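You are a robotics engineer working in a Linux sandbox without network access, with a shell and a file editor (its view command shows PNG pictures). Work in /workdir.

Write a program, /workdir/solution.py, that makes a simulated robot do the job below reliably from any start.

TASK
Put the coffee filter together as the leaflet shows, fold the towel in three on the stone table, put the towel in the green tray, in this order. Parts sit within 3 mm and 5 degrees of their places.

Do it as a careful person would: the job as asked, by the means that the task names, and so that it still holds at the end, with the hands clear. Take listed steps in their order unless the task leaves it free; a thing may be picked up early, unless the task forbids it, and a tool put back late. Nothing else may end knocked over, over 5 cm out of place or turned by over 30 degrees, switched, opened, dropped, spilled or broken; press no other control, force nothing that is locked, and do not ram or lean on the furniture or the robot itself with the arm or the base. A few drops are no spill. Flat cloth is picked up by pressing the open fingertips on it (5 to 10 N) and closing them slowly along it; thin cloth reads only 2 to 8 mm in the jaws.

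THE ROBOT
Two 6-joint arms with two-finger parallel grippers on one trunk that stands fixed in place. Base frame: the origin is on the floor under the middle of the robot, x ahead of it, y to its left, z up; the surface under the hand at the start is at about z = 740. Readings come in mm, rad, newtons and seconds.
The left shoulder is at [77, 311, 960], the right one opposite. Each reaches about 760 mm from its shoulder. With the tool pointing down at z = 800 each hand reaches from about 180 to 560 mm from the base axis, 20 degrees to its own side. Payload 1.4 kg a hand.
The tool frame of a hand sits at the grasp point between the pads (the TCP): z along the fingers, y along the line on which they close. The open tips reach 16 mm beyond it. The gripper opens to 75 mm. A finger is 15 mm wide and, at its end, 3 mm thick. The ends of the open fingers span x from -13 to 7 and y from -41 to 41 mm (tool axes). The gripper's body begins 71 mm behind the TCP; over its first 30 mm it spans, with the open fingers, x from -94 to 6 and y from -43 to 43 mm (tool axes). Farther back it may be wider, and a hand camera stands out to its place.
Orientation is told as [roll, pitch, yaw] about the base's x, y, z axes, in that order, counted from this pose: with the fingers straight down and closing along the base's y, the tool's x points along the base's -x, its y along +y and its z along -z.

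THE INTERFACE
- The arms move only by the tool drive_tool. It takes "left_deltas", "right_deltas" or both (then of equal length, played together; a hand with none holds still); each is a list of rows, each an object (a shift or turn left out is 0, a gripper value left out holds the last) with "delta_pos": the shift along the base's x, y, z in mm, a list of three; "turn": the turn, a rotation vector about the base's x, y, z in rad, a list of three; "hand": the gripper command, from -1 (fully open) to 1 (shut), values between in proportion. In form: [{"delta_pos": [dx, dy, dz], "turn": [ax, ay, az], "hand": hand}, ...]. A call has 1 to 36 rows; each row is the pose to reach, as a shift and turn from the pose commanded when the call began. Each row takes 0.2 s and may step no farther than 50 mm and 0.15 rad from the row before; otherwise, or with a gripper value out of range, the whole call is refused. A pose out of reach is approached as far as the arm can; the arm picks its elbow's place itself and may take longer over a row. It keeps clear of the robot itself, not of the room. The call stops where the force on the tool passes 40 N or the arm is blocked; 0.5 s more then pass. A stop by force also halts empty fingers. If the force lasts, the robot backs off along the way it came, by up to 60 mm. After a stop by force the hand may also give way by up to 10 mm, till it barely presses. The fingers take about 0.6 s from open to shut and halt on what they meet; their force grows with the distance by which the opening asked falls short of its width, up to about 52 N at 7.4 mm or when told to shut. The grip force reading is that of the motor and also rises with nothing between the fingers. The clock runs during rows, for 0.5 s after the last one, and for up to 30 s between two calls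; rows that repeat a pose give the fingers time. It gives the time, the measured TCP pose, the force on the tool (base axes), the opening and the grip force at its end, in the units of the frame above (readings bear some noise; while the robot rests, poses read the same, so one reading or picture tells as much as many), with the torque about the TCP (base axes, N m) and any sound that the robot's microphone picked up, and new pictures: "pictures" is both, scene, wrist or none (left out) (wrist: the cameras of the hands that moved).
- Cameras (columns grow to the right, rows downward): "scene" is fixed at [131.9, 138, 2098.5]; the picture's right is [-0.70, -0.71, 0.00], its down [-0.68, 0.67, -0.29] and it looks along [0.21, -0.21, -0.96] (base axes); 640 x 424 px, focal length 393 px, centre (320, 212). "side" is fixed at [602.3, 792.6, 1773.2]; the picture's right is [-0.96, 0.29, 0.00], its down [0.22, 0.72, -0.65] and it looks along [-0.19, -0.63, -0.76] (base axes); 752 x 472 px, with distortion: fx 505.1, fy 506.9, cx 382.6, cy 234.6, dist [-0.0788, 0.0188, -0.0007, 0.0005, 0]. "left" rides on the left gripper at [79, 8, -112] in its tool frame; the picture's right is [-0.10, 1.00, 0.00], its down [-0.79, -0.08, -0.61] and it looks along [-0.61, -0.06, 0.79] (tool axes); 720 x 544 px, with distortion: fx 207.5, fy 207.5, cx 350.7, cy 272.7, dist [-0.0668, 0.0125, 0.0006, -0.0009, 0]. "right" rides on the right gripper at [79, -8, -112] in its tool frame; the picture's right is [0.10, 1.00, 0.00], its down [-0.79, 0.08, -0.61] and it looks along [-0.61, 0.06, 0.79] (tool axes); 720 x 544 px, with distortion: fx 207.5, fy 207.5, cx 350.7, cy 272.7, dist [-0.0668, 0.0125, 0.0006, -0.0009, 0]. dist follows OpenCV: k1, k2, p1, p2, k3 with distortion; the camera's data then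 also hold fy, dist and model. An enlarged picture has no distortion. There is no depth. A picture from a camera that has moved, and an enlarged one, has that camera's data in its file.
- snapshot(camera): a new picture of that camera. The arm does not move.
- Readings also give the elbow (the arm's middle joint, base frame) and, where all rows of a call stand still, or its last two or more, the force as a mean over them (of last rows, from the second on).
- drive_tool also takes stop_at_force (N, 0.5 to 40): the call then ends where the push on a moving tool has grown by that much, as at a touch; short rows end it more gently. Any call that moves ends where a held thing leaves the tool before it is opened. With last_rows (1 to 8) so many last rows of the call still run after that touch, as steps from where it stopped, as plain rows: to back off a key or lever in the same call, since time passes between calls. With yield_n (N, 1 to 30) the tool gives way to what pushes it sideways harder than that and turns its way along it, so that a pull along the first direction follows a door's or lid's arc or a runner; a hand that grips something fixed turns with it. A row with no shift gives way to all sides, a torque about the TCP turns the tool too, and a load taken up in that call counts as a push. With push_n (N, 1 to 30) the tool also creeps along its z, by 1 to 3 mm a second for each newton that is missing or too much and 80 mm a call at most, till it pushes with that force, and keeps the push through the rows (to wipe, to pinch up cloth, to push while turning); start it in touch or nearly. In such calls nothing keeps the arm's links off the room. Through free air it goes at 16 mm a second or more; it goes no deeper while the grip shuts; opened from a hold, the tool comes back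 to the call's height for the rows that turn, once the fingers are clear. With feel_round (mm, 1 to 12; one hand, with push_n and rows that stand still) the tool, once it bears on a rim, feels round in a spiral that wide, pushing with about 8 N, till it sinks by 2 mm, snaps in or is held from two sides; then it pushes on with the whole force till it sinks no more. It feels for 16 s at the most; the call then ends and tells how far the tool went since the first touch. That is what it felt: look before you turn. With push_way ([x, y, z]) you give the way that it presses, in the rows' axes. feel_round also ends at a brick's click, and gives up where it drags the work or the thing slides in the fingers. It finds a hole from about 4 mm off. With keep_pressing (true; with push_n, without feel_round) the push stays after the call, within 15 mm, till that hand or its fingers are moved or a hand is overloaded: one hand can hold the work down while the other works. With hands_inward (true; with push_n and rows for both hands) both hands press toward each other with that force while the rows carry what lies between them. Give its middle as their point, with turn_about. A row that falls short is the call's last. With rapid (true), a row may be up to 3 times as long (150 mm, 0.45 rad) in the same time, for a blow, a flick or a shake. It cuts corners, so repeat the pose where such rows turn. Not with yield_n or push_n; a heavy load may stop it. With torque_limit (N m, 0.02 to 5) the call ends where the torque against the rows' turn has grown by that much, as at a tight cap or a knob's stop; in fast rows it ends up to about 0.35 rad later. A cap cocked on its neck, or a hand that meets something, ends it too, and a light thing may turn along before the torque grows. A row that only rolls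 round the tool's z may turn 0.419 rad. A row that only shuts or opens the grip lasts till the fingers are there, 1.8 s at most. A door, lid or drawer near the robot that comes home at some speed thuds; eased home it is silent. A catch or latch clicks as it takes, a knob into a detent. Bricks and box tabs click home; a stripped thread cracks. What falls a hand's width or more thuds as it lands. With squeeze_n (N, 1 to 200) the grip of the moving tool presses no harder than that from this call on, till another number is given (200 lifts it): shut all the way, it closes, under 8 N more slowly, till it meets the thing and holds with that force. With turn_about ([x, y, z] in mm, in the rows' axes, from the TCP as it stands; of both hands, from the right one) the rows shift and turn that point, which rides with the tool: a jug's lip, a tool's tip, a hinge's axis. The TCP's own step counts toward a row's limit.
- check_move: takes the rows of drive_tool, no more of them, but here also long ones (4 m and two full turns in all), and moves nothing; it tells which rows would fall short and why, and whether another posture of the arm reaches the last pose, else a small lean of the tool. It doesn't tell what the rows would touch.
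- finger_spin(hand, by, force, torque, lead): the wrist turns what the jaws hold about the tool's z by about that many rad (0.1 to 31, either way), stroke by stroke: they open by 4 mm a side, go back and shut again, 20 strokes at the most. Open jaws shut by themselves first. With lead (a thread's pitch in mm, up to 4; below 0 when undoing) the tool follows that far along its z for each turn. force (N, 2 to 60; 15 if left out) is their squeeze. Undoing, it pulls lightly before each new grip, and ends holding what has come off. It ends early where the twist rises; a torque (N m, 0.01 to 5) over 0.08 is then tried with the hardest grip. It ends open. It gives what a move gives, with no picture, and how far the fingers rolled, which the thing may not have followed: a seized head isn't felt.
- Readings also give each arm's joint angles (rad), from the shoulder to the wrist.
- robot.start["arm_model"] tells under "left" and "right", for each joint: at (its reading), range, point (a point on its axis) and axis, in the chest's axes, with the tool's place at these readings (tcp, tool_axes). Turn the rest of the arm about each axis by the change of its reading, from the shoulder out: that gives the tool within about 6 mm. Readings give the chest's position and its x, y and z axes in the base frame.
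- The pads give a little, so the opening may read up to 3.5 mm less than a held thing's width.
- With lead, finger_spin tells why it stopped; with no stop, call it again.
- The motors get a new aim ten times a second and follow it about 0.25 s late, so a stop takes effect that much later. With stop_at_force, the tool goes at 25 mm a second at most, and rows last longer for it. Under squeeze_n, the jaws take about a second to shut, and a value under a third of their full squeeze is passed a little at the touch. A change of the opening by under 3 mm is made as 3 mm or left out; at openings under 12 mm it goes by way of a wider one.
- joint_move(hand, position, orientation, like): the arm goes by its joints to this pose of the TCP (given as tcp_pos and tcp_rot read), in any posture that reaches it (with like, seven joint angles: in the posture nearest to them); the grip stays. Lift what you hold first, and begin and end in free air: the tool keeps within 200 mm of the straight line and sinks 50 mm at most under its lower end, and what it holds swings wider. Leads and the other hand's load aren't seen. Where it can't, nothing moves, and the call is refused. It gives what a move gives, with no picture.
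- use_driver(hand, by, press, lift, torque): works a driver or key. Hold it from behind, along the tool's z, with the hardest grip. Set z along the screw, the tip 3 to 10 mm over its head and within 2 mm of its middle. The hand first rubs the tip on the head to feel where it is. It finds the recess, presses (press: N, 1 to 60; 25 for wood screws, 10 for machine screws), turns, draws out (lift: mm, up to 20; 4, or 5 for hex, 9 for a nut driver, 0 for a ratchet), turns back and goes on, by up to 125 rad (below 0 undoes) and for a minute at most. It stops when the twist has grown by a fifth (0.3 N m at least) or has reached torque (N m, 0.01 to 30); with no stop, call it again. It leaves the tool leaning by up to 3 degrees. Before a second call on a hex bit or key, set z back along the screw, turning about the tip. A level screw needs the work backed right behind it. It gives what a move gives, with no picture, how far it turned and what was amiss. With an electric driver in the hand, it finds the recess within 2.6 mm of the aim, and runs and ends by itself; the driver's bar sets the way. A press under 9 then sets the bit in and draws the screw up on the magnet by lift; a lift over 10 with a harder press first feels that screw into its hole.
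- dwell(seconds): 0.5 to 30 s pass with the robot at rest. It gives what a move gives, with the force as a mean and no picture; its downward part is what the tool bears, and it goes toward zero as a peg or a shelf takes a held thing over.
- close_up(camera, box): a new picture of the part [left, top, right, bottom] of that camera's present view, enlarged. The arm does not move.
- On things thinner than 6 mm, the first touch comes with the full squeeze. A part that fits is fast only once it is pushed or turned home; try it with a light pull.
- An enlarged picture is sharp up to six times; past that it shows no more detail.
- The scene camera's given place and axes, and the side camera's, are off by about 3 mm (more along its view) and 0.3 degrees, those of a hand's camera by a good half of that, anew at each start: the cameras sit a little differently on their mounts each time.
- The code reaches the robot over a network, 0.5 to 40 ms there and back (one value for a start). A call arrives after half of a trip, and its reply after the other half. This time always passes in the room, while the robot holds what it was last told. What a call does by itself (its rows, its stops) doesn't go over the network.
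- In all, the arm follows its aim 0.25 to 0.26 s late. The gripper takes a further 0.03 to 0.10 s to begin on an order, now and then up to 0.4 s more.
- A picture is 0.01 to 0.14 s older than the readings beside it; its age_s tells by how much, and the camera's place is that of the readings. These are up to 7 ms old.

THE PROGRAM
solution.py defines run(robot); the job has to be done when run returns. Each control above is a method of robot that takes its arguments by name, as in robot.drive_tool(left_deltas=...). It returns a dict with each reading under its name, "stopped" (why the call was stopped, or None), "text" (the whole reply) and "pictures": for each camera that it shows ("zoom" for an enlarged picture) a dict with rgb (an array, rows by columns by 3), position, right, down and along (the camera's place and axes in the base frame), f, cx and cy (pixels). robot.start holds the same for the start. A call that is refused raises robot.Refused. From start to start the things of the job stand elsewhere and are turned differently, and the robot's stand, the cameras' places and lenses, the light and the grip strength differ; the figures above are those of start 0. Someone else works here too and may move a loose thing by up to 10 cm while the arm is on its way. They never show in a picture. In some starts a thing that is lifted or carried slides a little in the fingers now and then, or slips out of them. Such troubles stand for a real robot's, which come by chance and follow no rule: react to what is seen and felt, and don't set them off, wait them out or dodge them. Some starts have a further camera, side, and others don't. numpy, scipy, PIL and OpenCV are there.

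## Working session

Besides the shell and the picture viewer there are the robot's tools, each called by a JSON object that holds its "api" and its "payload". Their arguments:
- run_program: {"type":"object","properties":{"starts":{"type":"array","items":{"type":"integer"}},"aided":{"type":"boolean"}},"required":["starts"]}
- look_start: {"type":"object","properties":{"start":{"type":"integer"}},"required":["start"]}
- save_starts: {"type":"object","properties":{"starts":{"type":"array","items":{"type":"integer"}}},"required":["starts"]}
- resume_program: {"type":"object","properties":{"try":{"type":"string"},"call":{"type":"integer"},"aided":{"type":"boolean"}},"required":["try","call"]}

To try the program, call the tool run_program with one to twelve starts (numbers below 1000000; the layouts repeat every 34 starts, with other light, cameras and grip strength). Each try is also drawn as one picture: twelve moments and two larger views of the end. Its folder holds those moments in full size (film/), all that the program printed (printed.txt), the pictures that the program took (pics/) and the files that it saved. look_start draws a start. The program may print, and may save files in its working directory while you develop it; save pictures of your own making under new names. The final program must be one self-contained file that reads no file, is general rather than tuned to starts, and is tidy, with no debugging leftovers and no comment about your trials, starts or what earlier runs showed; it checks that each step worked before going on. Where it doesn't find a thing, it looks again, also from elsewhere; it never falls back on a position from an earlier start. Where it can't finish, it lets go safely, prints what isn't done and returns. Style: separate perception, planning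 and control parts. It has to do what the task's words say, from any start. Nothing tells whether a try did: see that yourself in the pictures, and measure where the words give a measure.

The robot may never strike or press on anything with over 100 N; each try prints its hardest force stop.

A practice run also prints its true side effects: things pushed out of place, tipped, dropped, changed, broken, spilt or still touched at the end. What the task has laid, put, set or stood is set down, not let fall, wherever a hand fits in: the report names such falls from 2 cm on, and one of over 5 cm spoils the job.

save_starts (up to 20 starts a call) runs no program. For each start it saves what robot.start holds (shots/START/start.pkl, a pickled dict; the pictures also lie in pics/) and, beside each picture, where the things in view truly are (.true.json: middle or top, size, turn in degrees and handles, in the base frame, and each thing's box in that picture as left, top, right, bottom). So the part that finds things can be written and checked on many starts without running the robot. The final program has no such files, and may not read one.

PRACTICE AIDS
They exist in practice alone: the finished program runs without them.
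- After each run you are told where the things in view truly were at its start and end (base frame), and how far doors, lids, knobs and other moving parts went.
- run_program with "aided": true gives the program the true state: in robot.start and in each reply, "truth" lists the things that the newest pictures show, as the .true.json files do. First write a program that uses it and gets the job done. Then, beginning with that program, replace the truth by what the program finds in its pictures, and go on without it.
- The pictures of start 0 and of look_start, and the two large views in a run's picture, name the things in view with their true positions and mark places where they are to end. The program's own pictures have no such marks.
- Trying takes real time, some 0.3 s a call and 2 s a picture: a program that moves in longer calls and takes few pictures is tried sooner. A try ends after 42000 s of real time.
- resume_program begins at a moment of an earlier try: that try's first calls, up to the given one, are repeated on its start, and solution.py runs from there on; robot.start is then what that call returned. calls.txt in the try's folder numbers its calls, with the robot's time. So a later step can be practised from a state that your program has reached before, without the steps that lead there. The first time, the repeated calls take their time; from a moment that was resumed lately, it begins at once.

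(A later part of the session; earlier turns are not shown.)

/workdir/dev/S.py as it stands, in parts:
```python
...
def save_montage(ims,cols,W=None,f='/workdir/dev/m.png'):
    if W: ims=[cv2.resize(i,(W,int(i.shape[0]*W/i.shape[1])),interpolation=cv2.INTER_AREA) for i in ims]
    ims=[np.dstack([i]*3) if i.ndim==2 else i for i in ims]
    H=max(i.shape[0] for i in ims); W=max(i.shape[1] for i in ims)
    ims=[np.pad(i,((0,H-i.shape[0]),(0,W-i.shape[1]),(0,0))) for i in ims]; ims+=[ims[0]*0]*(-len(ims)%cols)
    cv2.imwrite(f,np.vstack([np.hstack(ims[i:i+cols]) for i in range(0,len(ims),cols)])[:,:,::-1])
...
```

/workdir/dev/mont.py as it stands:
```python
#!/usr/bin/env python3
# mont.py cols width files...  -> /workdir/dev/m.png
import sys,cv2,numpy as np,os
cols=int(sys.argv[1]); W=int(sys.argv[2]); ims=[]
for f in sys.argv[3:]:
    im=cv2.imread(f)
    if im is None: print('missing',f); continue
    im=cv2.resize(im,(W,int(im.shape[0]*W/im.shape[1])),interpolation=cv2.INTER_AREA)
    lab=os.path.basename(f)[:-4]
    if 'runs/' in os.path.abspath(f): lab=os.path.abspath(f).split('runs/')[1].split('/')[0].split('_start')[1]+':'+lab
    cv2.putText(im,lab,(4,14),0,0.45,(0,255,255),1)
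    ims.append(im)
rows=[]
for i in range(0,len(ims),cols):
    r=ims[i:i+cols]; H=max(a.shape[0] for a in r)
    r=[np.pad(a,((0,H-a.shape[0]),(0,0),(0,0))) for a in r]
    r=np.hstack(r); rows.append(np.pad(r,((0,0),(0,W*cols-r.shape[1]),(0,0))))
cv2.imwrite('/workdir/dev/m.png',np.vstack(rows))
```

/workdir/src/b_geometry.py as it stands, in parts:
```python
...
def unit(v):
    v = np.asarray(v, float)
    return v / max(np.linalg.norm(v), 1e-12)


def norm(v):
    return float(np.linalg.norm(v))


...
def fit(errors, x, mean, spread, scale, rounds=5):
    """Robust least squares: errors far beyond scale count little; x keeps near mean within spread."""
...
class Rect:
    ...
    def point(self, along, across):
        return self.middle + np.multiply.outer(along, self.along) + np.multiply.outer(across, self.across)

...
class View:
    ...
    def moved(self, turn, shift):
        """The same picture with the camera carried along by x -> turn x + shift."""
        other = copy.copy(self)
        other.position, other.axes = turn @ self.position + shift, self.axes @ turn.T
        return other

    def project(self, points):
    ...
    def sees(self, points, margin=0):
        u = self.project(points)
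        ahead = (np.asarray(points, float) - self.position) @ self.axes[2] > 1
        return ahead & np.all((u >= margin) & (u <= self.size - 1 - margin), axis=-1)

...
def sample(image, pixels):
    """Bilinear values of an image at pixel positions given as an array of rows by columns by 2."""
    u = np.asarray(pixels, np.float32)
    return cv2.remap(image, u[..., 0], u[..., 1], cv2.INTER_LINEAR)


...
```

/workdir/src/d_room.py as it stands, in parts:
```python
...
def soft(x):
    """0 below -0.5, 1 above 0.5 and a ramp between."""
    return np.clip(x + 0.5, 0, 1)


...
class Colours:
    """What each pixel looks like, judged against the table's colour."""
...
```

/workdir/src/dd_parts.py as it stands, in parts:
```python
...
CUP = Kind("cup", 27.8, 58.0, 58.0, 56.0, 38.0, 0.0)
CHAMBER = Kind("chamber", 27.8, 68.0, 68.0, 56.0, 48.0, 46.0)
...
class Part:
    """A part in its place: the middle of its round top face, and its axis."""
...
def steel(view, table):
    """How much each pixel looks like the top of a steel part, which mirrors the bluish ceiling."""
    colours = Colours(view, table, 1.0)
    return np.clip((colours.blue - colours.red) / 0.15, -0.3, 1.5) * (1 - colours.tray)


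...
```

View /workdir/dev/m.png

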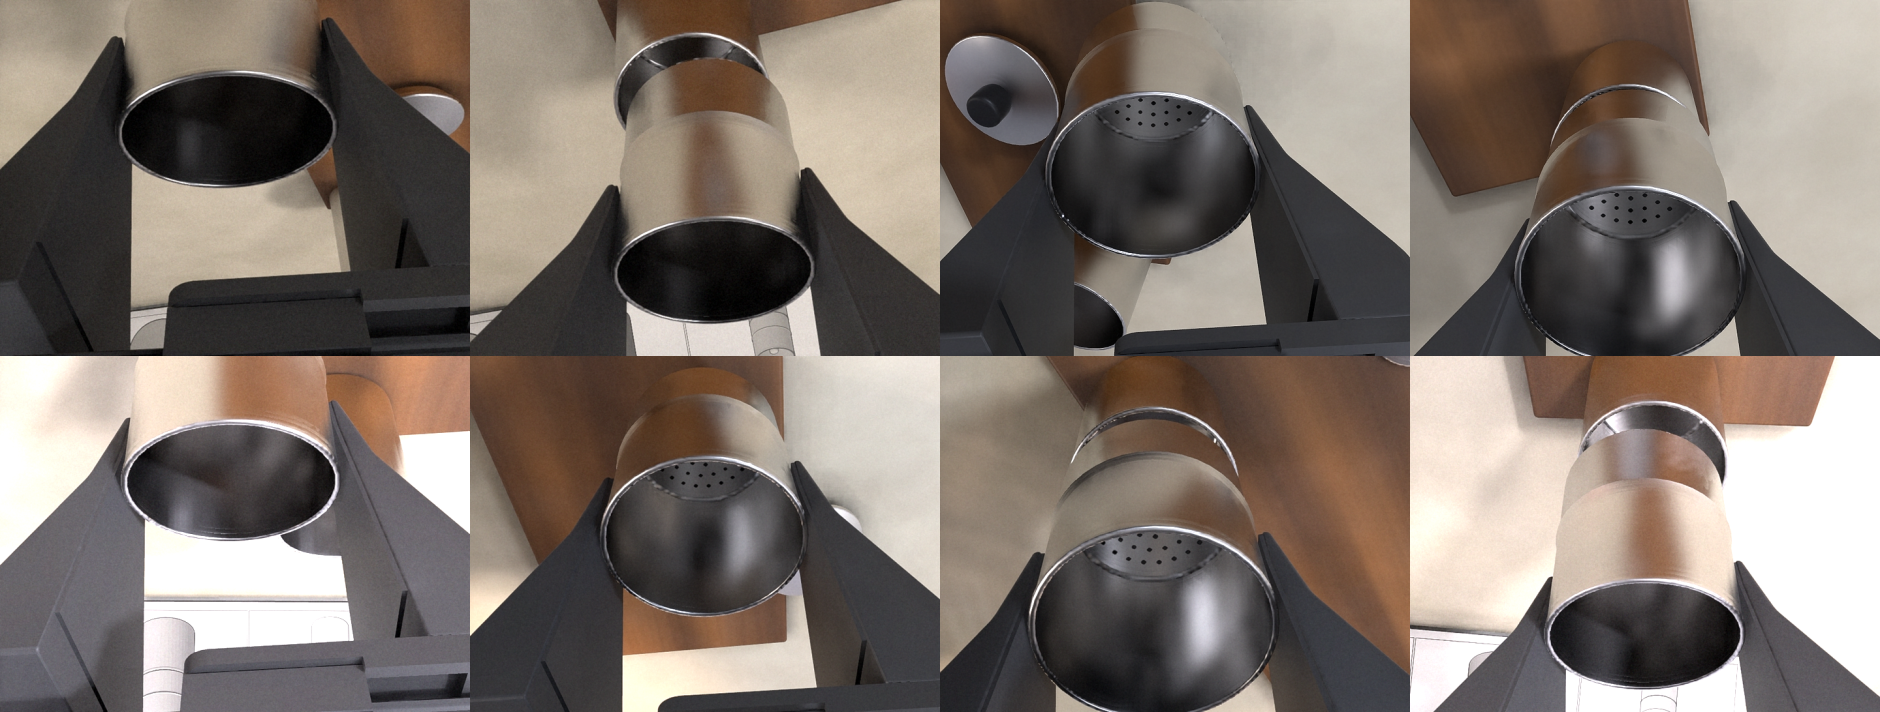

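```bash
cd /workdir/dev; cat S.py off.py; cat > t10.py <<'E'
from S import *
import glob,pickle,sys,types
import S
sys.modules.setdefault('solution',S)
class U(pickle.Unpickler):
    def find_class(s,m,n):
        return getattr(S,n) if hasattr(S,n) and not m.startswith('numpy') else super().find_class(m,n)
def load(f): return U(open(f,'rb')).load()
if __name__=='__main__':
  for f in sorted(glob.glob('../runs/019_start*/p_*.pkl')):
    view,tc,rec,T,off,pose=load(f)
    print(f[8:],'tilt %.2f'%np.arccos(-pose[1][2,2]),[(p.kind.name,a[0],round(p.seen,2),np.round((p.centre-pose[0])@pose[1]).tolist()) for g,a,p in rec if a[0]<10])
E
python3 t10.py | grep -v '\[\]' | cut -c1-190
```

```text
# loads the current src modules into one namespace:  from S import *
import glob as _g, json, os, pickle, sys, time, glob
for _f in sorted(_g.glob('/workdir/src/*.py')): exec(compile(open(_f).read(),_f,'exec'),globals())
np.set_printoptions(precision=2,suppress=True,linewidth=170)
def truth(s):
    th={}
    for f in glob.glob(f'/workdir/shots/{s%34}/pics/*.true.json'):
        for t in json.load(open(f))['things']: th[t['name']]=t
    return th
def start(s): return pickle.load(open(f'/workdir/shots/{s}/start.pkl','rb'))
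def loadv(f):
    f=f[:-4] if f.endswith('.png') else f
    j=f+'.json' if os.path.exists(f+'.json') else os.path.join(os.path.dirname(f),'000_'+f.split('_')[-1]+'.json')
    c=json.load(open(j)); c['rgb']=cv2.imread(f+'.png')[:,:,::-1].copy(); return View(c)
def save_montage(ims,cols,W=None,f='/workdir/dev/m.png'):
    if W: ims=[cv2.resize(i,(W,int(i.shape[0]*W/i.shape[1])),interpolation=cv2.INTER_AREA) for i in ims]
    ims=[np.dstack([i]*3) if i.ndim==2 else i for i in ims]
    H=max(i.shape[0] for i in ims); W=max(i.shape[1] for i in ims)
    ims=[np.pad(i,((0,H-i.shape[0]),(0,W-i.shape[1]),(0,0))) for i in ims]; ims+=[ims[0]*0]*(-len(ims)%cols)
    cv2.imwrite(f,np.vstack([np.hstack(ims[i:i+cols]) for i in range(0,len(ims),cols)])[:,:,::-1])
sys.modules['<run_path>']=sys.modules[__name__]
from S import *
class R0:
    def __init__(s,st): s.start=st
def setup(s):
    T=truth(s); st=start(s); rig=Rig(R0(st)); B=Bench(rig)
    sc=View(st['pictures']['scene'])
    def slab(n,tn):
        if tn in T: return np.r_[T[tn]['centre'][:2],np.radians(T[tn]['yaw']+90)]
        return find_slab(sc,n)
    B.slabs={'tray':slab('tray','green tray'),'board':slab('board','coffee filter board')}
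    for h in SIDES: rig.arms[h].aim=B.rest_pose(h)
    posts=[(*T[n]['centre'][:2],32.,895. if 'cup' in n else 825.) for n in T if 'filter' in n and 'board' not in n]
    B.posts=posts
    return T,rig,B,sc
019_start0/p_065.pkl tilt 0.03 [('cup', 9.0, 1.0, [-2.0, 5.0, 26.0])]
019_start0/p_078.pkl tilt 0.04 [('cup', 5.0, 0.86, [2.0, -1.0, -8.0])]
019_start0/p_087.pkl tilt 0.01 [('cup', 8.0, 1.0, [0.0, 1.0, 64.0])]
019_start0/p_090.pkl tilt 0.27 [('chamber', 9.0, 1.0, [0.0, -4.0, 29.0])]
019_start0/p_100.pkl tilt 0.27 [('chamber', 5.0, 0.92, [0.0, -1.0, -13.0])]
019_start0/p_104.pkl tilt 0.02 [('chamber', 3.0, 0.57, [0.0, -1.0, -13.0]), ('cup', 8.0, 0.93, [1.0, 1.0, 79.0])]
019_start0/p_115.pkl tilt 0.02 [('chamber', 3.0, 0.63, [0.0, -0.0, -13.0]), ('cup', 2.5, 0.96, [4.0, -0.0, 62.0])]
019_start0/p_124.pkl tilt 0.02 [('chamber', 3.0, 0.62, [0.0, 0.0, -13.0]), ('cup', 2.5, 0.96, [2.0, -0.0, 60.0])]
019_start0/p_127.pkl tilt 0.02 [('chamber', 3.0, 0.72, [0.0, -0.0, -13.0]), ('cup', 2.5, 0.69, [-0.0, -0.0, 58.0])]
019_start0/p_142.pkl tilt 0.03 [('chamber', 3.0, 0.68, [-2.0, -1.0, -13.0]), ('cup', 2.5, 0.0, [-2.0, -0.0, 58.0])]
019_start10/p_065.pkl tilt 0.02 [('chamber', 9.0, 1.0, [-1.0, 1.0, 28.0])]
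019_start10/p_073.pkl tilt 0.02 [('chamber', 5.0, 0.84, [-4.0, -1.0, -12.0])]
019_start10/p_079.pkl tilt 0.00 [('cup', 8.0, 1.0, [-4.0, 0.0, 81.0])]
019_start13/p_065.pkl tilt 0.37 [('cup', 9.0, 1.0, [14.0, 1.0, 24.0])]
019_start13/p_080.pkl tilt 0.36 [('cup', 5.0, 0.41, [-12.0, 0.0, -9.0])]
019_start13/p_091.pkl tilt 0.60 [('cup', 8.0, 1.0, [28.0, -0.0, 51.0])]
019_start13/p_094.pkl tilt 0.30 [('chamber', 9.0, 1.0, [6.0, -1.0, 29.0])]
019_start13/p_112.pkl tilt 0.28 [('chamber', 5.0, 0.71, [-4.0, -0.0, -10.0])]
019_start13/p_118.pkl tilt 0.31 [('chamber', 3.0, 0.46, [-5.0, -0.0, -9.0]), ('cup', 8.0, 0.98, [23.0, 1.0, 79.0])]
019_start13/p_121.pkl tilt 0.33 [('chamber', 3.0, 0.46, [-5.0, -1.0, -9.0]), ('cup', 2.5, 0.92, [19.0, 4.0, 60.0])]
019_start13/p_130.pkl tilt 0.32 [('chamber', 3.0, 0.46, [-5.0, -1.0, -9.0]), ('cup', 2.5, 0.84, [14.0, 2.0, 57.0])]
019_start13/p_135.pkl tilt 0.33 [('chamber', 3.0, 0.49, [-5.0, 0.0, -8.0]), ('cup', 2.5, 0.91, [17.0, 3.0, 59.0])]
019_start13/p_150.pkl tilt 0.32 [('chamber', 3.0, 0.0, [-5.0, 0.0, -8.0]), ('cup', 2.5, 0.84, [19.0, 2.0, 59.0])]
019_start13/p_159.pkl tilt 0.32 [('chamber', 3.0, 0.0, [-5.0, 0.0, -8.0]), ('cup', 2.5, 0.59, [17.0, 2.0, 61.0])]
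019_start13/p_162.pkl tilt 0.32 [('chamber', 3.0, 0.0, [-5.0, 0.0, -8.0]), ('cup', 2.5, 0.57, [18.0, 3.0, 61.0])]
019_start13/p_172.pkl tilt 0.30 [('chamber', 6.0, 0.0, [-24.0, 8.0, 18.0])]
019_start13/p_177.pkl tilt 0.39 [('plunger', 9.0, 0.97, [27.0, -1.0, 71.0])]
019_start13/p_187.pkl tilt 0.40 [('plunger', 5.0, 0.97, [15.0, -0.0, 44.0])]
019_start13/p_195.pkl tilt 0.40 [('plunger', 3.0, 0.97, [15.0, 0.0, 44.0]), ('chamber', 8.0, 0.03, [16.0, -4.0, 76.0])]
019_start19/p_065.pkl tilt 0.21 [('cup', 9.0, 0.91, [-1.0, 2.0, 29.0])]
019_start19/p_075.pkl tilt 0.21 [('cup', 5.0, 0.76, [-3.0, 1.0, -10.0])]
019_start19/p_084.pkl tilt 0.01 [('cup', 8.0, 0.99, [-4.0, 1.0, 63.0])]
019_start19/p_087.pkl tilt 0.01 [('chamber', 9.0, 0.96, [-1.0, -3.0, 28.0])]
019_start19/p_099.pkl tilt 0.01 [('chamber', 5.0, 0.74, [-4.0, 1.0, -12.0])]
019_start19/p_105.pkl tilt 0.04 [('chamber', 3.0, 0.48, [-3.0, 1.0, -10.0]), ('cup', 8.0, 0.94, [-2.0, -0.0, 82.0])]
019_start19/p_110.pkl tilt 0.02 [('chamber', 3.0, 0.51, [-4.0, 1.0, -11.0]), ('cup', 2.5, 1.0, [-1.0, 1.0, 61.0])]
019_start19/p_113.pkl tilt 0.03 [('chamber', 3.0, 0.58, [-3.0, 1.0, -11.0]), ('cup', 2.5, 1.0, [-3.0, 1.0, 61.0])]
019_start19/p_122.pkl tilt 0.01 [('chamber', 3.0, 0.53, [-6.0, 1.0, -11.0]), ('cup', 2.5, 0.82, [0.0, -2.0, 61.0])]
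019_start19/p_125.pkl tilt 0.01 [('chamber', 3.0, 0.52, [-5.0, 1.0, -11.0]), ('cup', 2.5, 0.98, [2.0, 2.0, 60.0])]
019_start19/p_137.pkl tilt 0.11 [('chamber', 3.0, 0.76, [-7.0, 1.0, -12.0]), ('cup', 2.5, 1.0, [4.0, 1.0, 60.0])]
019_start19/p_140.pkl tilt 0.11 [('chamber', 3.0, 0.73, [-6.0, 1.0, -12.0]), ('cup', 2.5, 1.0, [6.0, 1.0, 59.0])]
019_start19/p_150.pkl tilt 0.10 [('chamber', 6.0, 1.0, [-3.0, 3.0, 18.0])]
019_start19/p_155.pkl tilt 0.03 [('plunger', 9.0, 0.89, [-0.0, -2.0, 75.0])]
019_start19/p_167.pkl tilt 0.02 [('plunger', 5.0, 0.83, [2.0, 0.0, 50.0])]
019_start19/p_173.pkl tilt 0.05 [('plunger', 3.0, 0.7, [3.0, 0.0, 51.0]), ('chamber', 8.0, 1.0, [2.0, -3.0, 77.0])]
019_start19/p_178.pkl tilt 0.02 [('plunger', 3.0, 0.49, [10.0, -0.0, 37.0]), ('chamber', 2.5, 1.0, [3.0, 2.0, 56.0])]
019_start19/p_183.pkl tilt 0.06 [('plunger', 3.0, 0.27, [14.0, -1.0, 33.0]), ('chamber', 2.5, 1.0, [6.0, 0.0, 43.0])]
019_start19/p_186.pkl tilt 0.06 [('plunger', 3.0, 0.37, [13.0, -1.0, 34.0]), ('chamber', 2.5, 1.0, [6.0, 0.0, 42.0])]
019_start19/p_197.pkl tilt 0.21 [('plunger', 3.0, 0.47, [17.0, 1.0, 22.0]), ('chamber', 2.5, 0.0, [14.0, 1.0, 40.0])]
019_start3/p_065.pkl tilt 0.20 [('chamber', 9.0, 0.0, [4.0, -2.0, 31.0])]
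019_start4/p_065.pkl tilt 0.29 [('cup', 9.0, 1.0, [5.0, 2.0, 27.0])]
019_start4/p_075.pkl tilt 0.28 [('cup', 5.0, 0.66, [-8.0, 0.0, -11.0])]
019_start4/p_082.pkl tilt 0.30 [('cup', 8.0, 1.0, [12.0, 1.0, 60.0])]
019_start4/p_085.pkl tilt 0.30 [('chamber', 9.0, 1.0, [2.0, -1.0, 29.0])]
019_start4/p_098.pkl tilt 0.29 [('chamber', 5.0, 0.72, [-10.0, 0.0, -10.0])]
019_start4/p_106.pkl tilt 0.32 [('chamber', 3.0, 0.37, [-9.0, -1.0, -10.0]), ('cup', 8.0, 0.98, [22.0, -2.0, 80.0])]
019_start4/p_111.pkl tilt 0.33 [('chamber', 3.0, 0.36, [-10.0, -1.0, -9.0]), ('cup', 2.5, 1.0, [14.0, -4.0, 57.0])]
019_start4/p_120.pkl tilt 0.32 [('chamber', 3.0, 0.41, [-9.0, -1.0, -10.0]), ('cup', 2.5, 0.84, [11.0, -6.0, 57.0])]
019_start4/p_123.pkl tilt 0.33 [('chamber', 3.0, 0.43, [-11.0, -1.0, -7.0]), ('cup', 2.5, 1.0, [14.0, -5.0, 57.0])]
019_start4/p_134.pkl tilt 0.32 [('chamber', 3.0, 0.42, [-11.0, -0.0, -9.0]), ('cup', 2.5, 0.98, [12.0, -1.0, 61.0])]
019_start4/p_137.pkl tilt 0.33 [('chamber', 3.0, 0.42, [-11.0, -0.0, -8.0]), ('cup', 2.5, 1.0, [17.0, -3.0, 59.0])]
019_start4/p_146.pkl tilt 0.33 [('chamber', 3.0, 0.46, [-14.0, -1.0, -6.0]), ('cup', 2.5, 1.0, [18.0, -3.0, 58.0])]
019_start4/p_156.pkl tilt 0.31 [('chamber', 6.0, 0.49, [-13.0, 3.0, 27.0])]
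019_start4/p_161.pkl tilt 0.40 [('plunger', 9.0, 0.96, [25.0, -5.0, 69.0])]
019_start4/p_176.pkl tilt 0.41 [('plunger', 5.0, 0.97, [17.0, 0.0, 46.0])]
019_start4/p_182.pkl tilt 0.39 [('chamber', 8.0, 0.86, [26.0, 5.0, 64.0])]
```

```bash
cd /workdir/dev; cat > t11.py <<'E'
from t10 import *
ims=[]
for f in ['4/p_098','4/p_106','4/p_111','13/p_112','13/p_118','13/p_121','0/p_104','19/p_105','0/p_100']:
    view,tc,rec,T,off,pose=load('../runs/019_start%s.pkl'%f)
    g,a,p=rec[0]
    axis=p.axis; aside=unit(np.cross(axis,view.position-p.centre)); ang=np.linspace(-np.pi,np.pi,900)[None,:,None]
    spokes=np.cos(ang)*np.cross(aside,axis)+np.sin(ang)*aside
    px=view.project(p.centre+spokes*np.arange(22,32,.1)[:,None,None])
    sh=steel(view,tc)
    ims+=[sample(view.rgb,px),np.dstack([np.clip(sample(sh,px)*170,0,255).astype(np.uint8)]*3)]
save_montage(ims,2)
E
python3 t11.py
```

```text
(no output)
```

View /workdir/dev/m.png

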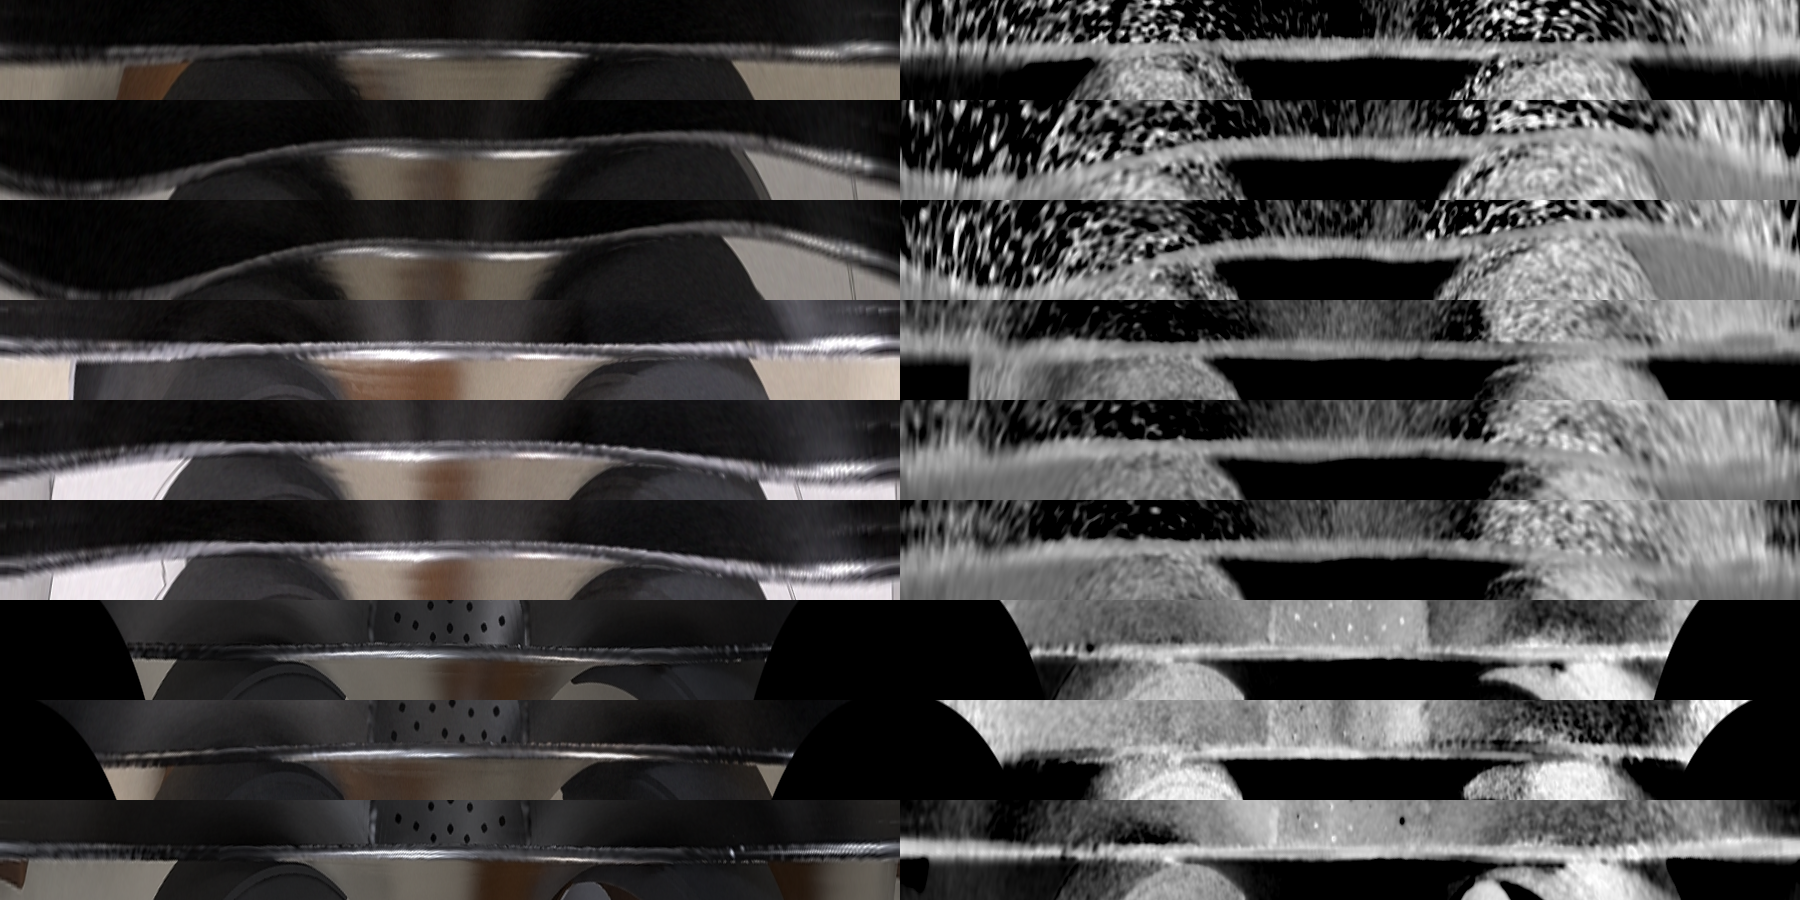

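```bash
cd /workdir/dev; cat > t12.py <<'E'
from t10 import *
TN={'cup':'plain filter cup','chamber':'pierced filter chamber','plunger':'filter plunger','lid':'filter lid'}
CUP.radius=CHAMBER.radius=27.25
def dark(view,table):
    c=Colours(view,table,1.0)
    return -np.log(c.relative.mean(-1)+0.03)/2
def track2(view, cue, guess, radius, reach, depth, slant, arc=np.pi):
    first = np.r_[guess.centre, guess.axis[:2] / guess.axis[2]]
    x = first
    angles = np.linspace(-arc, arc, 90, endpoint=False)[:, None]
    def misfit(x):
        axis = unit([x[3], x[4], 1])
        hits = view.position + rays * ((x[:3] - view.position) @ axis / (rays @ axis))[:, None]
        return np.linalg.norm(hits - x[:3], axis=1) - radius
    for search in np.geomspace(reach, 1.2, 4):
        axis = unit([x[3], x[4], 1])
        aside = unit(np.cross(axis, view.position - x[:3]))
        spokes = np.cos(angles) * np.cross(aside, axis) + np.sin(angles) * aside
        radii = radius + np.arange(-search - 1, search + 1, 0.1)
        pixels = view.project(x[:3] + spokes[:, None] * radii[:, None])
        sums = np.cumsum(sample(cue, pixels), axis=1) / 10
        inner, outer = sums[:, 10:-10] - sums[:, :-20], sums[:, 20:] - sums[:, 10:-10]
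        drop = (inner - outer) * soft((inner - 0.25) / 0.3)
        good = (drop.max(axis=1) > 0.22) & view.sees(x[:3] + radius * spokes, 8)
        if good.sum() < 12:
            return Part(guess.kind, guess.centre, guess.axis),0
        rays = view.rays(pixels[good, drop.argmax(axis=1)[good] + 10])
        x = fit(misfit, x, first, [reach, reach, depth, slant, slant], search / 5, 4)
    return Part(guess.kind, x[:3], [x[3], x[4], 1], float(np.sum(abs(misfit(x)) < 0.35)) / len(angles)),np.median(abs(misfit(x)))
for f in sorted(glob.glob('../runs/019_start*/p_*.pkl')):
    view,tc,rec,T,off,pose=load(f)
    for g,a,p in rec:
        if a[0]>10 or g.kind.name not in('chamber','cup') or TN[g.kind.name] not in T: continue
        t=T[TN[g.kind.name]]
        kind=CUP if g.kind.name=='cup' else CHAMBER; g=Part(kind,g.centre,g.axis)
        held=((g.centre-pose[0])@pose[1])[2]<0
        if held: q,m=track2(view,dark(view,tc),g,float(sys.argv[1]),5,5,.15)
        else: q,m=track2(view,steel(view,tc),g,27.25,*a)
        loc=q.moved(pose[1].T,-pose[1].T@pose[0])
        print(f[16:-4],kind.name[:3],'H' if held else ' ','seen %.2f %.2f'%(q.seen,m),'tilt %.1f/%d'%(np.degrees(q.tilt),t['tilt']),'err',np.round(q.point(kind.height/2)-t['centre']-off,1),*((np.round(loc.centre,1),np.round(np.degrees(loc.axis[:2]),1)) if held else ()))
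E
python3 t12.py 26.0
```

```text
t0/p_065 cup   seen 1.00 0.09 tilt 1.0/0 err [ 5.   0.9 -0.8]
t0/p_078 cup H seen 0.47 0.10 tilt 2.9/2 err [5.  1.3 0.9] [  4.   -0.5 -11.1] [-0.2 -3.6]
t0/p_087 cup   seen 1.00 0.08 tilt 1.1/0 err [ 4.3  0.5 -0.5]
t0/p_090 cha   seen 1.00 0.08 tilt 14.9/15 err [ 4.7  1.7 -1.5]
t0/p_100 cha H seen 0.74 0.09 tilt 15.4/15 err [ 5.3  1.6 -1.8] [  2.1  -0.5 -15. ] [-1.3 -0.3]
t0/p_104 cha H seen 0.46 0.09 tilt 1.6/0 err [ 5.3  2.9 -0.3] [  3.1  -0.3 -16.6] [-0.1 -2.3]
t0/p_104 cup   seen 0.92 0.07 tilt 0.5/0 err [ 5.   1.7 -0. ]
t0/p_115 cha H seen 0.48 0.12 tilt 1.6/0 err [ 4.9  3.2 -1.6] [  2.6   0.3 -16.8] [ 0.1 -2.3]
t0/p_115 cup   seen 0.96 0.10 tilt 0.8/0 err [ 4.5  2.1 -2.4]
t0/p_124 cha H seen 0.47 0.07 tilt 1.8/0 err [ 6.   2.9 -0.1] [  2.7   0.7 -16.7] [-0.1 -2.6]
t0/p_124 cup   seen 0.93 0.08 tilt 1.0/0 err [ 5.4  2.  -2. ]
t0/p_127 cha H seen 0.52 0.10 tilt 1.8/0 err [5.9 2.  0.5] [  2.8   0.2 -16.6] [-0.3 -2.6]
t0/p_127 cup   seen 0.70 0.09 tilt 1.1/0 err [ 5.6  0.7 -2.1]
t0/p_142 cha H seen 0.44 0.17 tilt 3.6/5 err [ 7.   1.6 -1. ] [  0.1  -0.8 -15.5] [-2.8 -1.9]
t0/p_142 cup   seen 0.00 0.00 tilt 1.0/0 err [11.3 -2.5 -2.3]
t10/p_065 cha   seen 1.00 0.07 tilt 1.7/0 err [-4.5  0.6 -1.1]
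t10/p_073 cha H seen 0.61 0.10 tilt 1.1/0 err [-3.8  0.2 -2.2] [ -2.2  -0.6 -14.5] [-0.2  0. ]
t10/p_079 cup   seen 1.00 0.08 tilt 0.6/0 err [-2.9 -0.6  0. ]
t13/p_065 cup   seen 1.00 0.09 tilt 13.3/13 err [ 3.  -3.1 -2.1]
t13/p_080 cup H seen 0.69 0.02 tilt 15.5/14 err [ 4.5 -5.1 -2.4] [-12.   -0.1  -9. ] [-33.7  -0.3]
t13/p_091 cup   seen 1.00 0.02 tilt 0.6/0 err [ 0.5 -3.6 -2. ]
t13/p_094 cha   seen 1.00 0.05 tilt 0.5/0 err [ 1.5 -3.9 -1.5]
t13/p_112 cha H seen 0.91 0.08 tilt 2.1/1 err [ 2.7 -2.7 -2.7] [ -3.8  -0.4 -10.3] [-18.  -1.]
t13/p_118 cha H seen 0.92 0.10 tilt 0.5/1 err [ 4.8 -4.6 -2. ] [ -3.9  -0.5 -10.8] [-18.  -1.]
t13/p_118 cup   seen 0.98 0.04 tilt 0.2/0 err [ 3.2 -3.9  0.6]
t13/p_121 cha H seen 0.94 0.08 tilt 1.5/2 err [ 4.3 -3.1 -3.1] [ -4.   -1.1 -10.7] [-18.  -1.]
t13/p_121 cup   seen 0.94 0.05 tilt 0.9/0 err [ 2.8 -2.7 -1.5]
t13/p_130 cha H seen 0.98 0.09 tilt 1.6/2 err [ 4.  -4.1 -2.4] [ -4.2  -0.8 -11. ] [-17.9  -0.9]
t13/p_130 cup   seen 0.84 0.07 tilt 0.9/0 err [ 2.7 -3.4 -1.4]
t13/p_135 cha H seen 0.96 0.09 tilt 1.6/2 err [ 4.7 -3.4 -3.2] [ -4.2   0.2 -10.5] [-17.9  -1. ]
t13/p_135 cup   seen 0.91 0.08 tilt 1.0/0 err [ 2.8 -3.1 -1.4]
t13/p_150 cha H seen 0.73 0.07 tilt 14.9/14 err [ 4.3 -2.7 -3. ] [ -9.4  -0.4 -10. ] [-31.   -0.3]
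t13/p_150 cup   seen 0.86 0.01 tilt 0.9/0 err [ 2.3 -3.4 -1.7]
t13/p_159 cha H seen 0.72 0.04 tilt 15.1/14 err [ 4.7 -4.7 -3. ] [-9.1 -0.4 -9.4] [-31.1  -0.3]
t13/p_159 cup   seen 0.59 0.03 tilt 0.6/0 err [ 3.2 -4.7 -2. ]
t13/p_162 cha H seen 0.63 0.13 tilt 14.7/14 err [ 4.5 -4.3 -2.8] [-9.2 -0.2 -9.6] [-30.9  -0.5]
t13/p_162 cup   seen 0.59 0.01 tilt 0.6/0 err [ 3.3 -4.8 -2. ]
t13/p_172 cha   seen 0.00 0.00 tilt 0.8/52 err [-9.9 -5.5 -4.2]
t13/p_195 cha   seen 0.06 0.67 tilt 1.0/52 err [ 2.2 -8.6 -3.7]
t19/p_065 cup   seen 0.90 0.07 tilt 12.6/13 err [0.9 0.8 1.1]
t19/p_075 cup H seen 0.54 0.12 tilt 11.8/13 err [0.5 0.3 0.7] [ -0.7   1.5 -13.5] [0.7 0.1]
t19/p_084 cup   seen 0.99 0.02 tilt 1.6/0 err [-1.2 -0.4 -0.4]
t19/p_087 cha   seen 0.96 0.10 tilt 1.2/0 err [-0.9 -1.3 -1.5]
t19/p_099 cha H seen 0.66 0.11 tilt 1.0/0 err [ 0.1 -2.1 -3.3] [ -2.6   1.3 -13. ] [-0.5  0.7]
t19/p_105 cha H seen 0.43 0.08 tilt 3.1/2 err [ 0.8  1.  -0.9] [ -0.3   1.7 -14.5] [ 0.2 -1. ]
t19/p_105 cup   seen 0.96 0.08 tilt 0.8/0 err [-0.9 -0.5  1.3]
t19/p_110 cha H seen 0.43 0.08 tilt 1.6/1 err [ 1.8  1.8 -0.7] [ -0.6   1.8 -15.1] [ 0.2 -1.2]
t19/p_110 cup   seen 1.00 0.08 tilt 1.1/0 err [-0.2  0.2 -1. ]
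t19/p_113 cha H seen 0.58 0.07 tilt 0.9/1 err [ 0.3  2.4 -0. ] [ -0.2   2.1 -14.7] [-0.7 -1. ]
t19/p_113 cup   seen 0.99 0.08 tilt 1.3/0 err [-0.4  0.2 -1. ]
t19/p_122 cha H seen 0.57 0.02 tilt 5.5/6 err [ 1.8 -1.  -2.5] [ -4.2   1.4 -13. ] [-5.8  0.4]
t19/p_122 cup   seen 0.82 0.08 tilt 1.5/0 err [-0.  -0.5 -1.4]
t19/p_125 cha H seen 0.60 0.10 tilt 6.1/7 err [ 1.7 -0.5 -2.4] [ -3.8   1.5 -13. ] [-6.1  0.2]
t19/p_125 cup   seen 0.98 0.07 tilt 1.6/0 err [-0.6  0.  -0.7]
t19/p_137 cha H seen 0.83 0.09 tilt 4.6/4 err [ 0.7 -0.7 -3. ] [ -5.6   1.1 -13.5] [-10.    0.4]
t19/p_137 cup   seen 1.00 0.08 tilt 1.6/0 err [-1.1 -0.1 -0.9]
t19/p_140 cha H seen 0.79 0.11 tilt 5.0/5 err [ 1.2 -0.  -3.1] [ -5.3   1.3 -13.3] [-10.1   0.2]
t19/p_140 cup   seen 1.00 0.07 tilt 1.6/0 err [-1.2  0.1 -1. ]
t19/p_150 cha   seen 1.00 0.06 tilt 0.7/0 err [ 0.7 -0.4 -1.8]
t19/p_173 cha   seen 1.00 0.05 tilt 1.1/0 err [ 0.4 -0.8 -0.2]
t19/p_178 cha   seen 1.00 0.06 tilt 1.2/0 err [ 1.1  0.1 -2.6]
t19/p_183 cha   seen 1.00 0.09 tilt 1.2/2 err [ 2.   0.2 -2.9]
t19/p_186 cha   seen 1.00 0.08 tilt 1.6/3 err [ 2.9  0.1 -1.9]
t19/p_197 cha   seen 0.00 0.00 tilt 1.3/4 err [-5.2  2.4 -3.8]
t3/p_065 cha   seen 0.00 0.00 tilt 11.3/0 err [-37.4  81.1  -2.3]
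t4/p_065 cup   seen 1.00 0.09 tilt 1.0/0 err [-1.   0.3 -3. ]
t4/p_075 cup H seen 0.88 0.08 tilt 1.7/1 err [ 1.5  0.4 -5.7] [ -7.5   0.5 -11.9] [-17.7  -0.2]
t4/p_082 cup   seen 1.00 0.08 tilt 0.8/0 err [-0.2  0.9 -2.8]
t4/p_085 cha   seen 1.00 0.09 tilt 0.8/0 err [-0.4  1.9 -2.4]
t4/p_098 cha H seen 0.96 0.08 tilt 1.4/0 err [ 0.4  1.2 -4.2] [ -9.8   0.2 -11.1] [-17.8   0.4]
t4/p_106 cha H seen 0.94 0.10 tilt 0.5/2 err [ 0.3  0.4 -5.3] [ -9.5   0.1 -11.3] [-17.8   0.3]
t4/p_106 cup   seen 0.97 0.08 tilt 0.9/0 err [-1.5  0.8 -2.4]
t4/p_111 cha H seen 0.92 0.08 tilt 2.7/3 err [ 1.3  0.1 -5.5] [ -9.5   0.6 -10.4] [-17.9   0.3]
t4/p_111 cup   seen 1.00 0.08 tilt 1.9/0 err [-1.1  0.7 -3.9]
t4/p_120 cha H seen 0.92 0.07 tilt 2.9/3 err [ 0.7  0.6 -5. ] [ -9.2   0.8 -11.1] [-17.9   0.2]
t4/p_120 cup   seen 0.81 0.09 tilt 1.8/0 err [-1.4 -0.1 -4.1]
t4/p_123 cha H seen 0.96 0.08 tilt 2.9/3 err [ 0.7  0.3 -4.6] [ -9.4   0.5 -11. ] [-17.9   0.2]
t4/p_123 cup   seen 1.00 0.07 tilt 2.2/0 err [-1.9 -0.4 -3.4]
t4/p_134 cha H seen 0.97 0.02 tilt 3.9/3 err [ 1.  2. -5.] [-10.3   0.9 -10.4] [-21.4   0. ]
t4/p_134 cup   seen 0.98 0.08 tilt 2.4/0 err [-2.6  1.9 -3.3]
t4/p_137 cha H seen 0.92 0.06 tilt 3.6/2 err [ 0.8  2.3 -5.5] [-10.3   0.4 -10.7] [-21.4   0.1]
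t4/p_137 cup   seen 0.99 0.08 tilt 2.5/0 err [-3.2  2.  -3.3]
t4/p_146 cha H seen 0.98 0.01 tilt 3.3/2 err [ 0.6  0.5 -5.7] [-10.6   0.3 -11. ] [-21.3   0. ]
t4/p_146 cup   seen 1.00 0.08 tilt 2.4/0 err [-2.9  0.7 -3.5]
t4/p_156 cha   seen 0.47 0.30 tilt 6.3/8 err [ 11.5  -3.9 -13.7]
t4/p_182 cha   seen 0.90 0.16 tilt 3.4/8 err [ 2.7  1.3 -1.6]
```

```bash
cd /workdir/dev; python3 mont.py 4 450 ../runs/019_start19/p_155.png ../runs/019_start19/p_167.png ../runs/019_start19/p_173.png ../runs/019_start19/p_183.png ../runs/019_start13/p_177.png ../runs/019_start13/p_187.png ../runs/019_start19/p_062.png ../runs/019_start19/p_150.png
```

```text
(no output)
```

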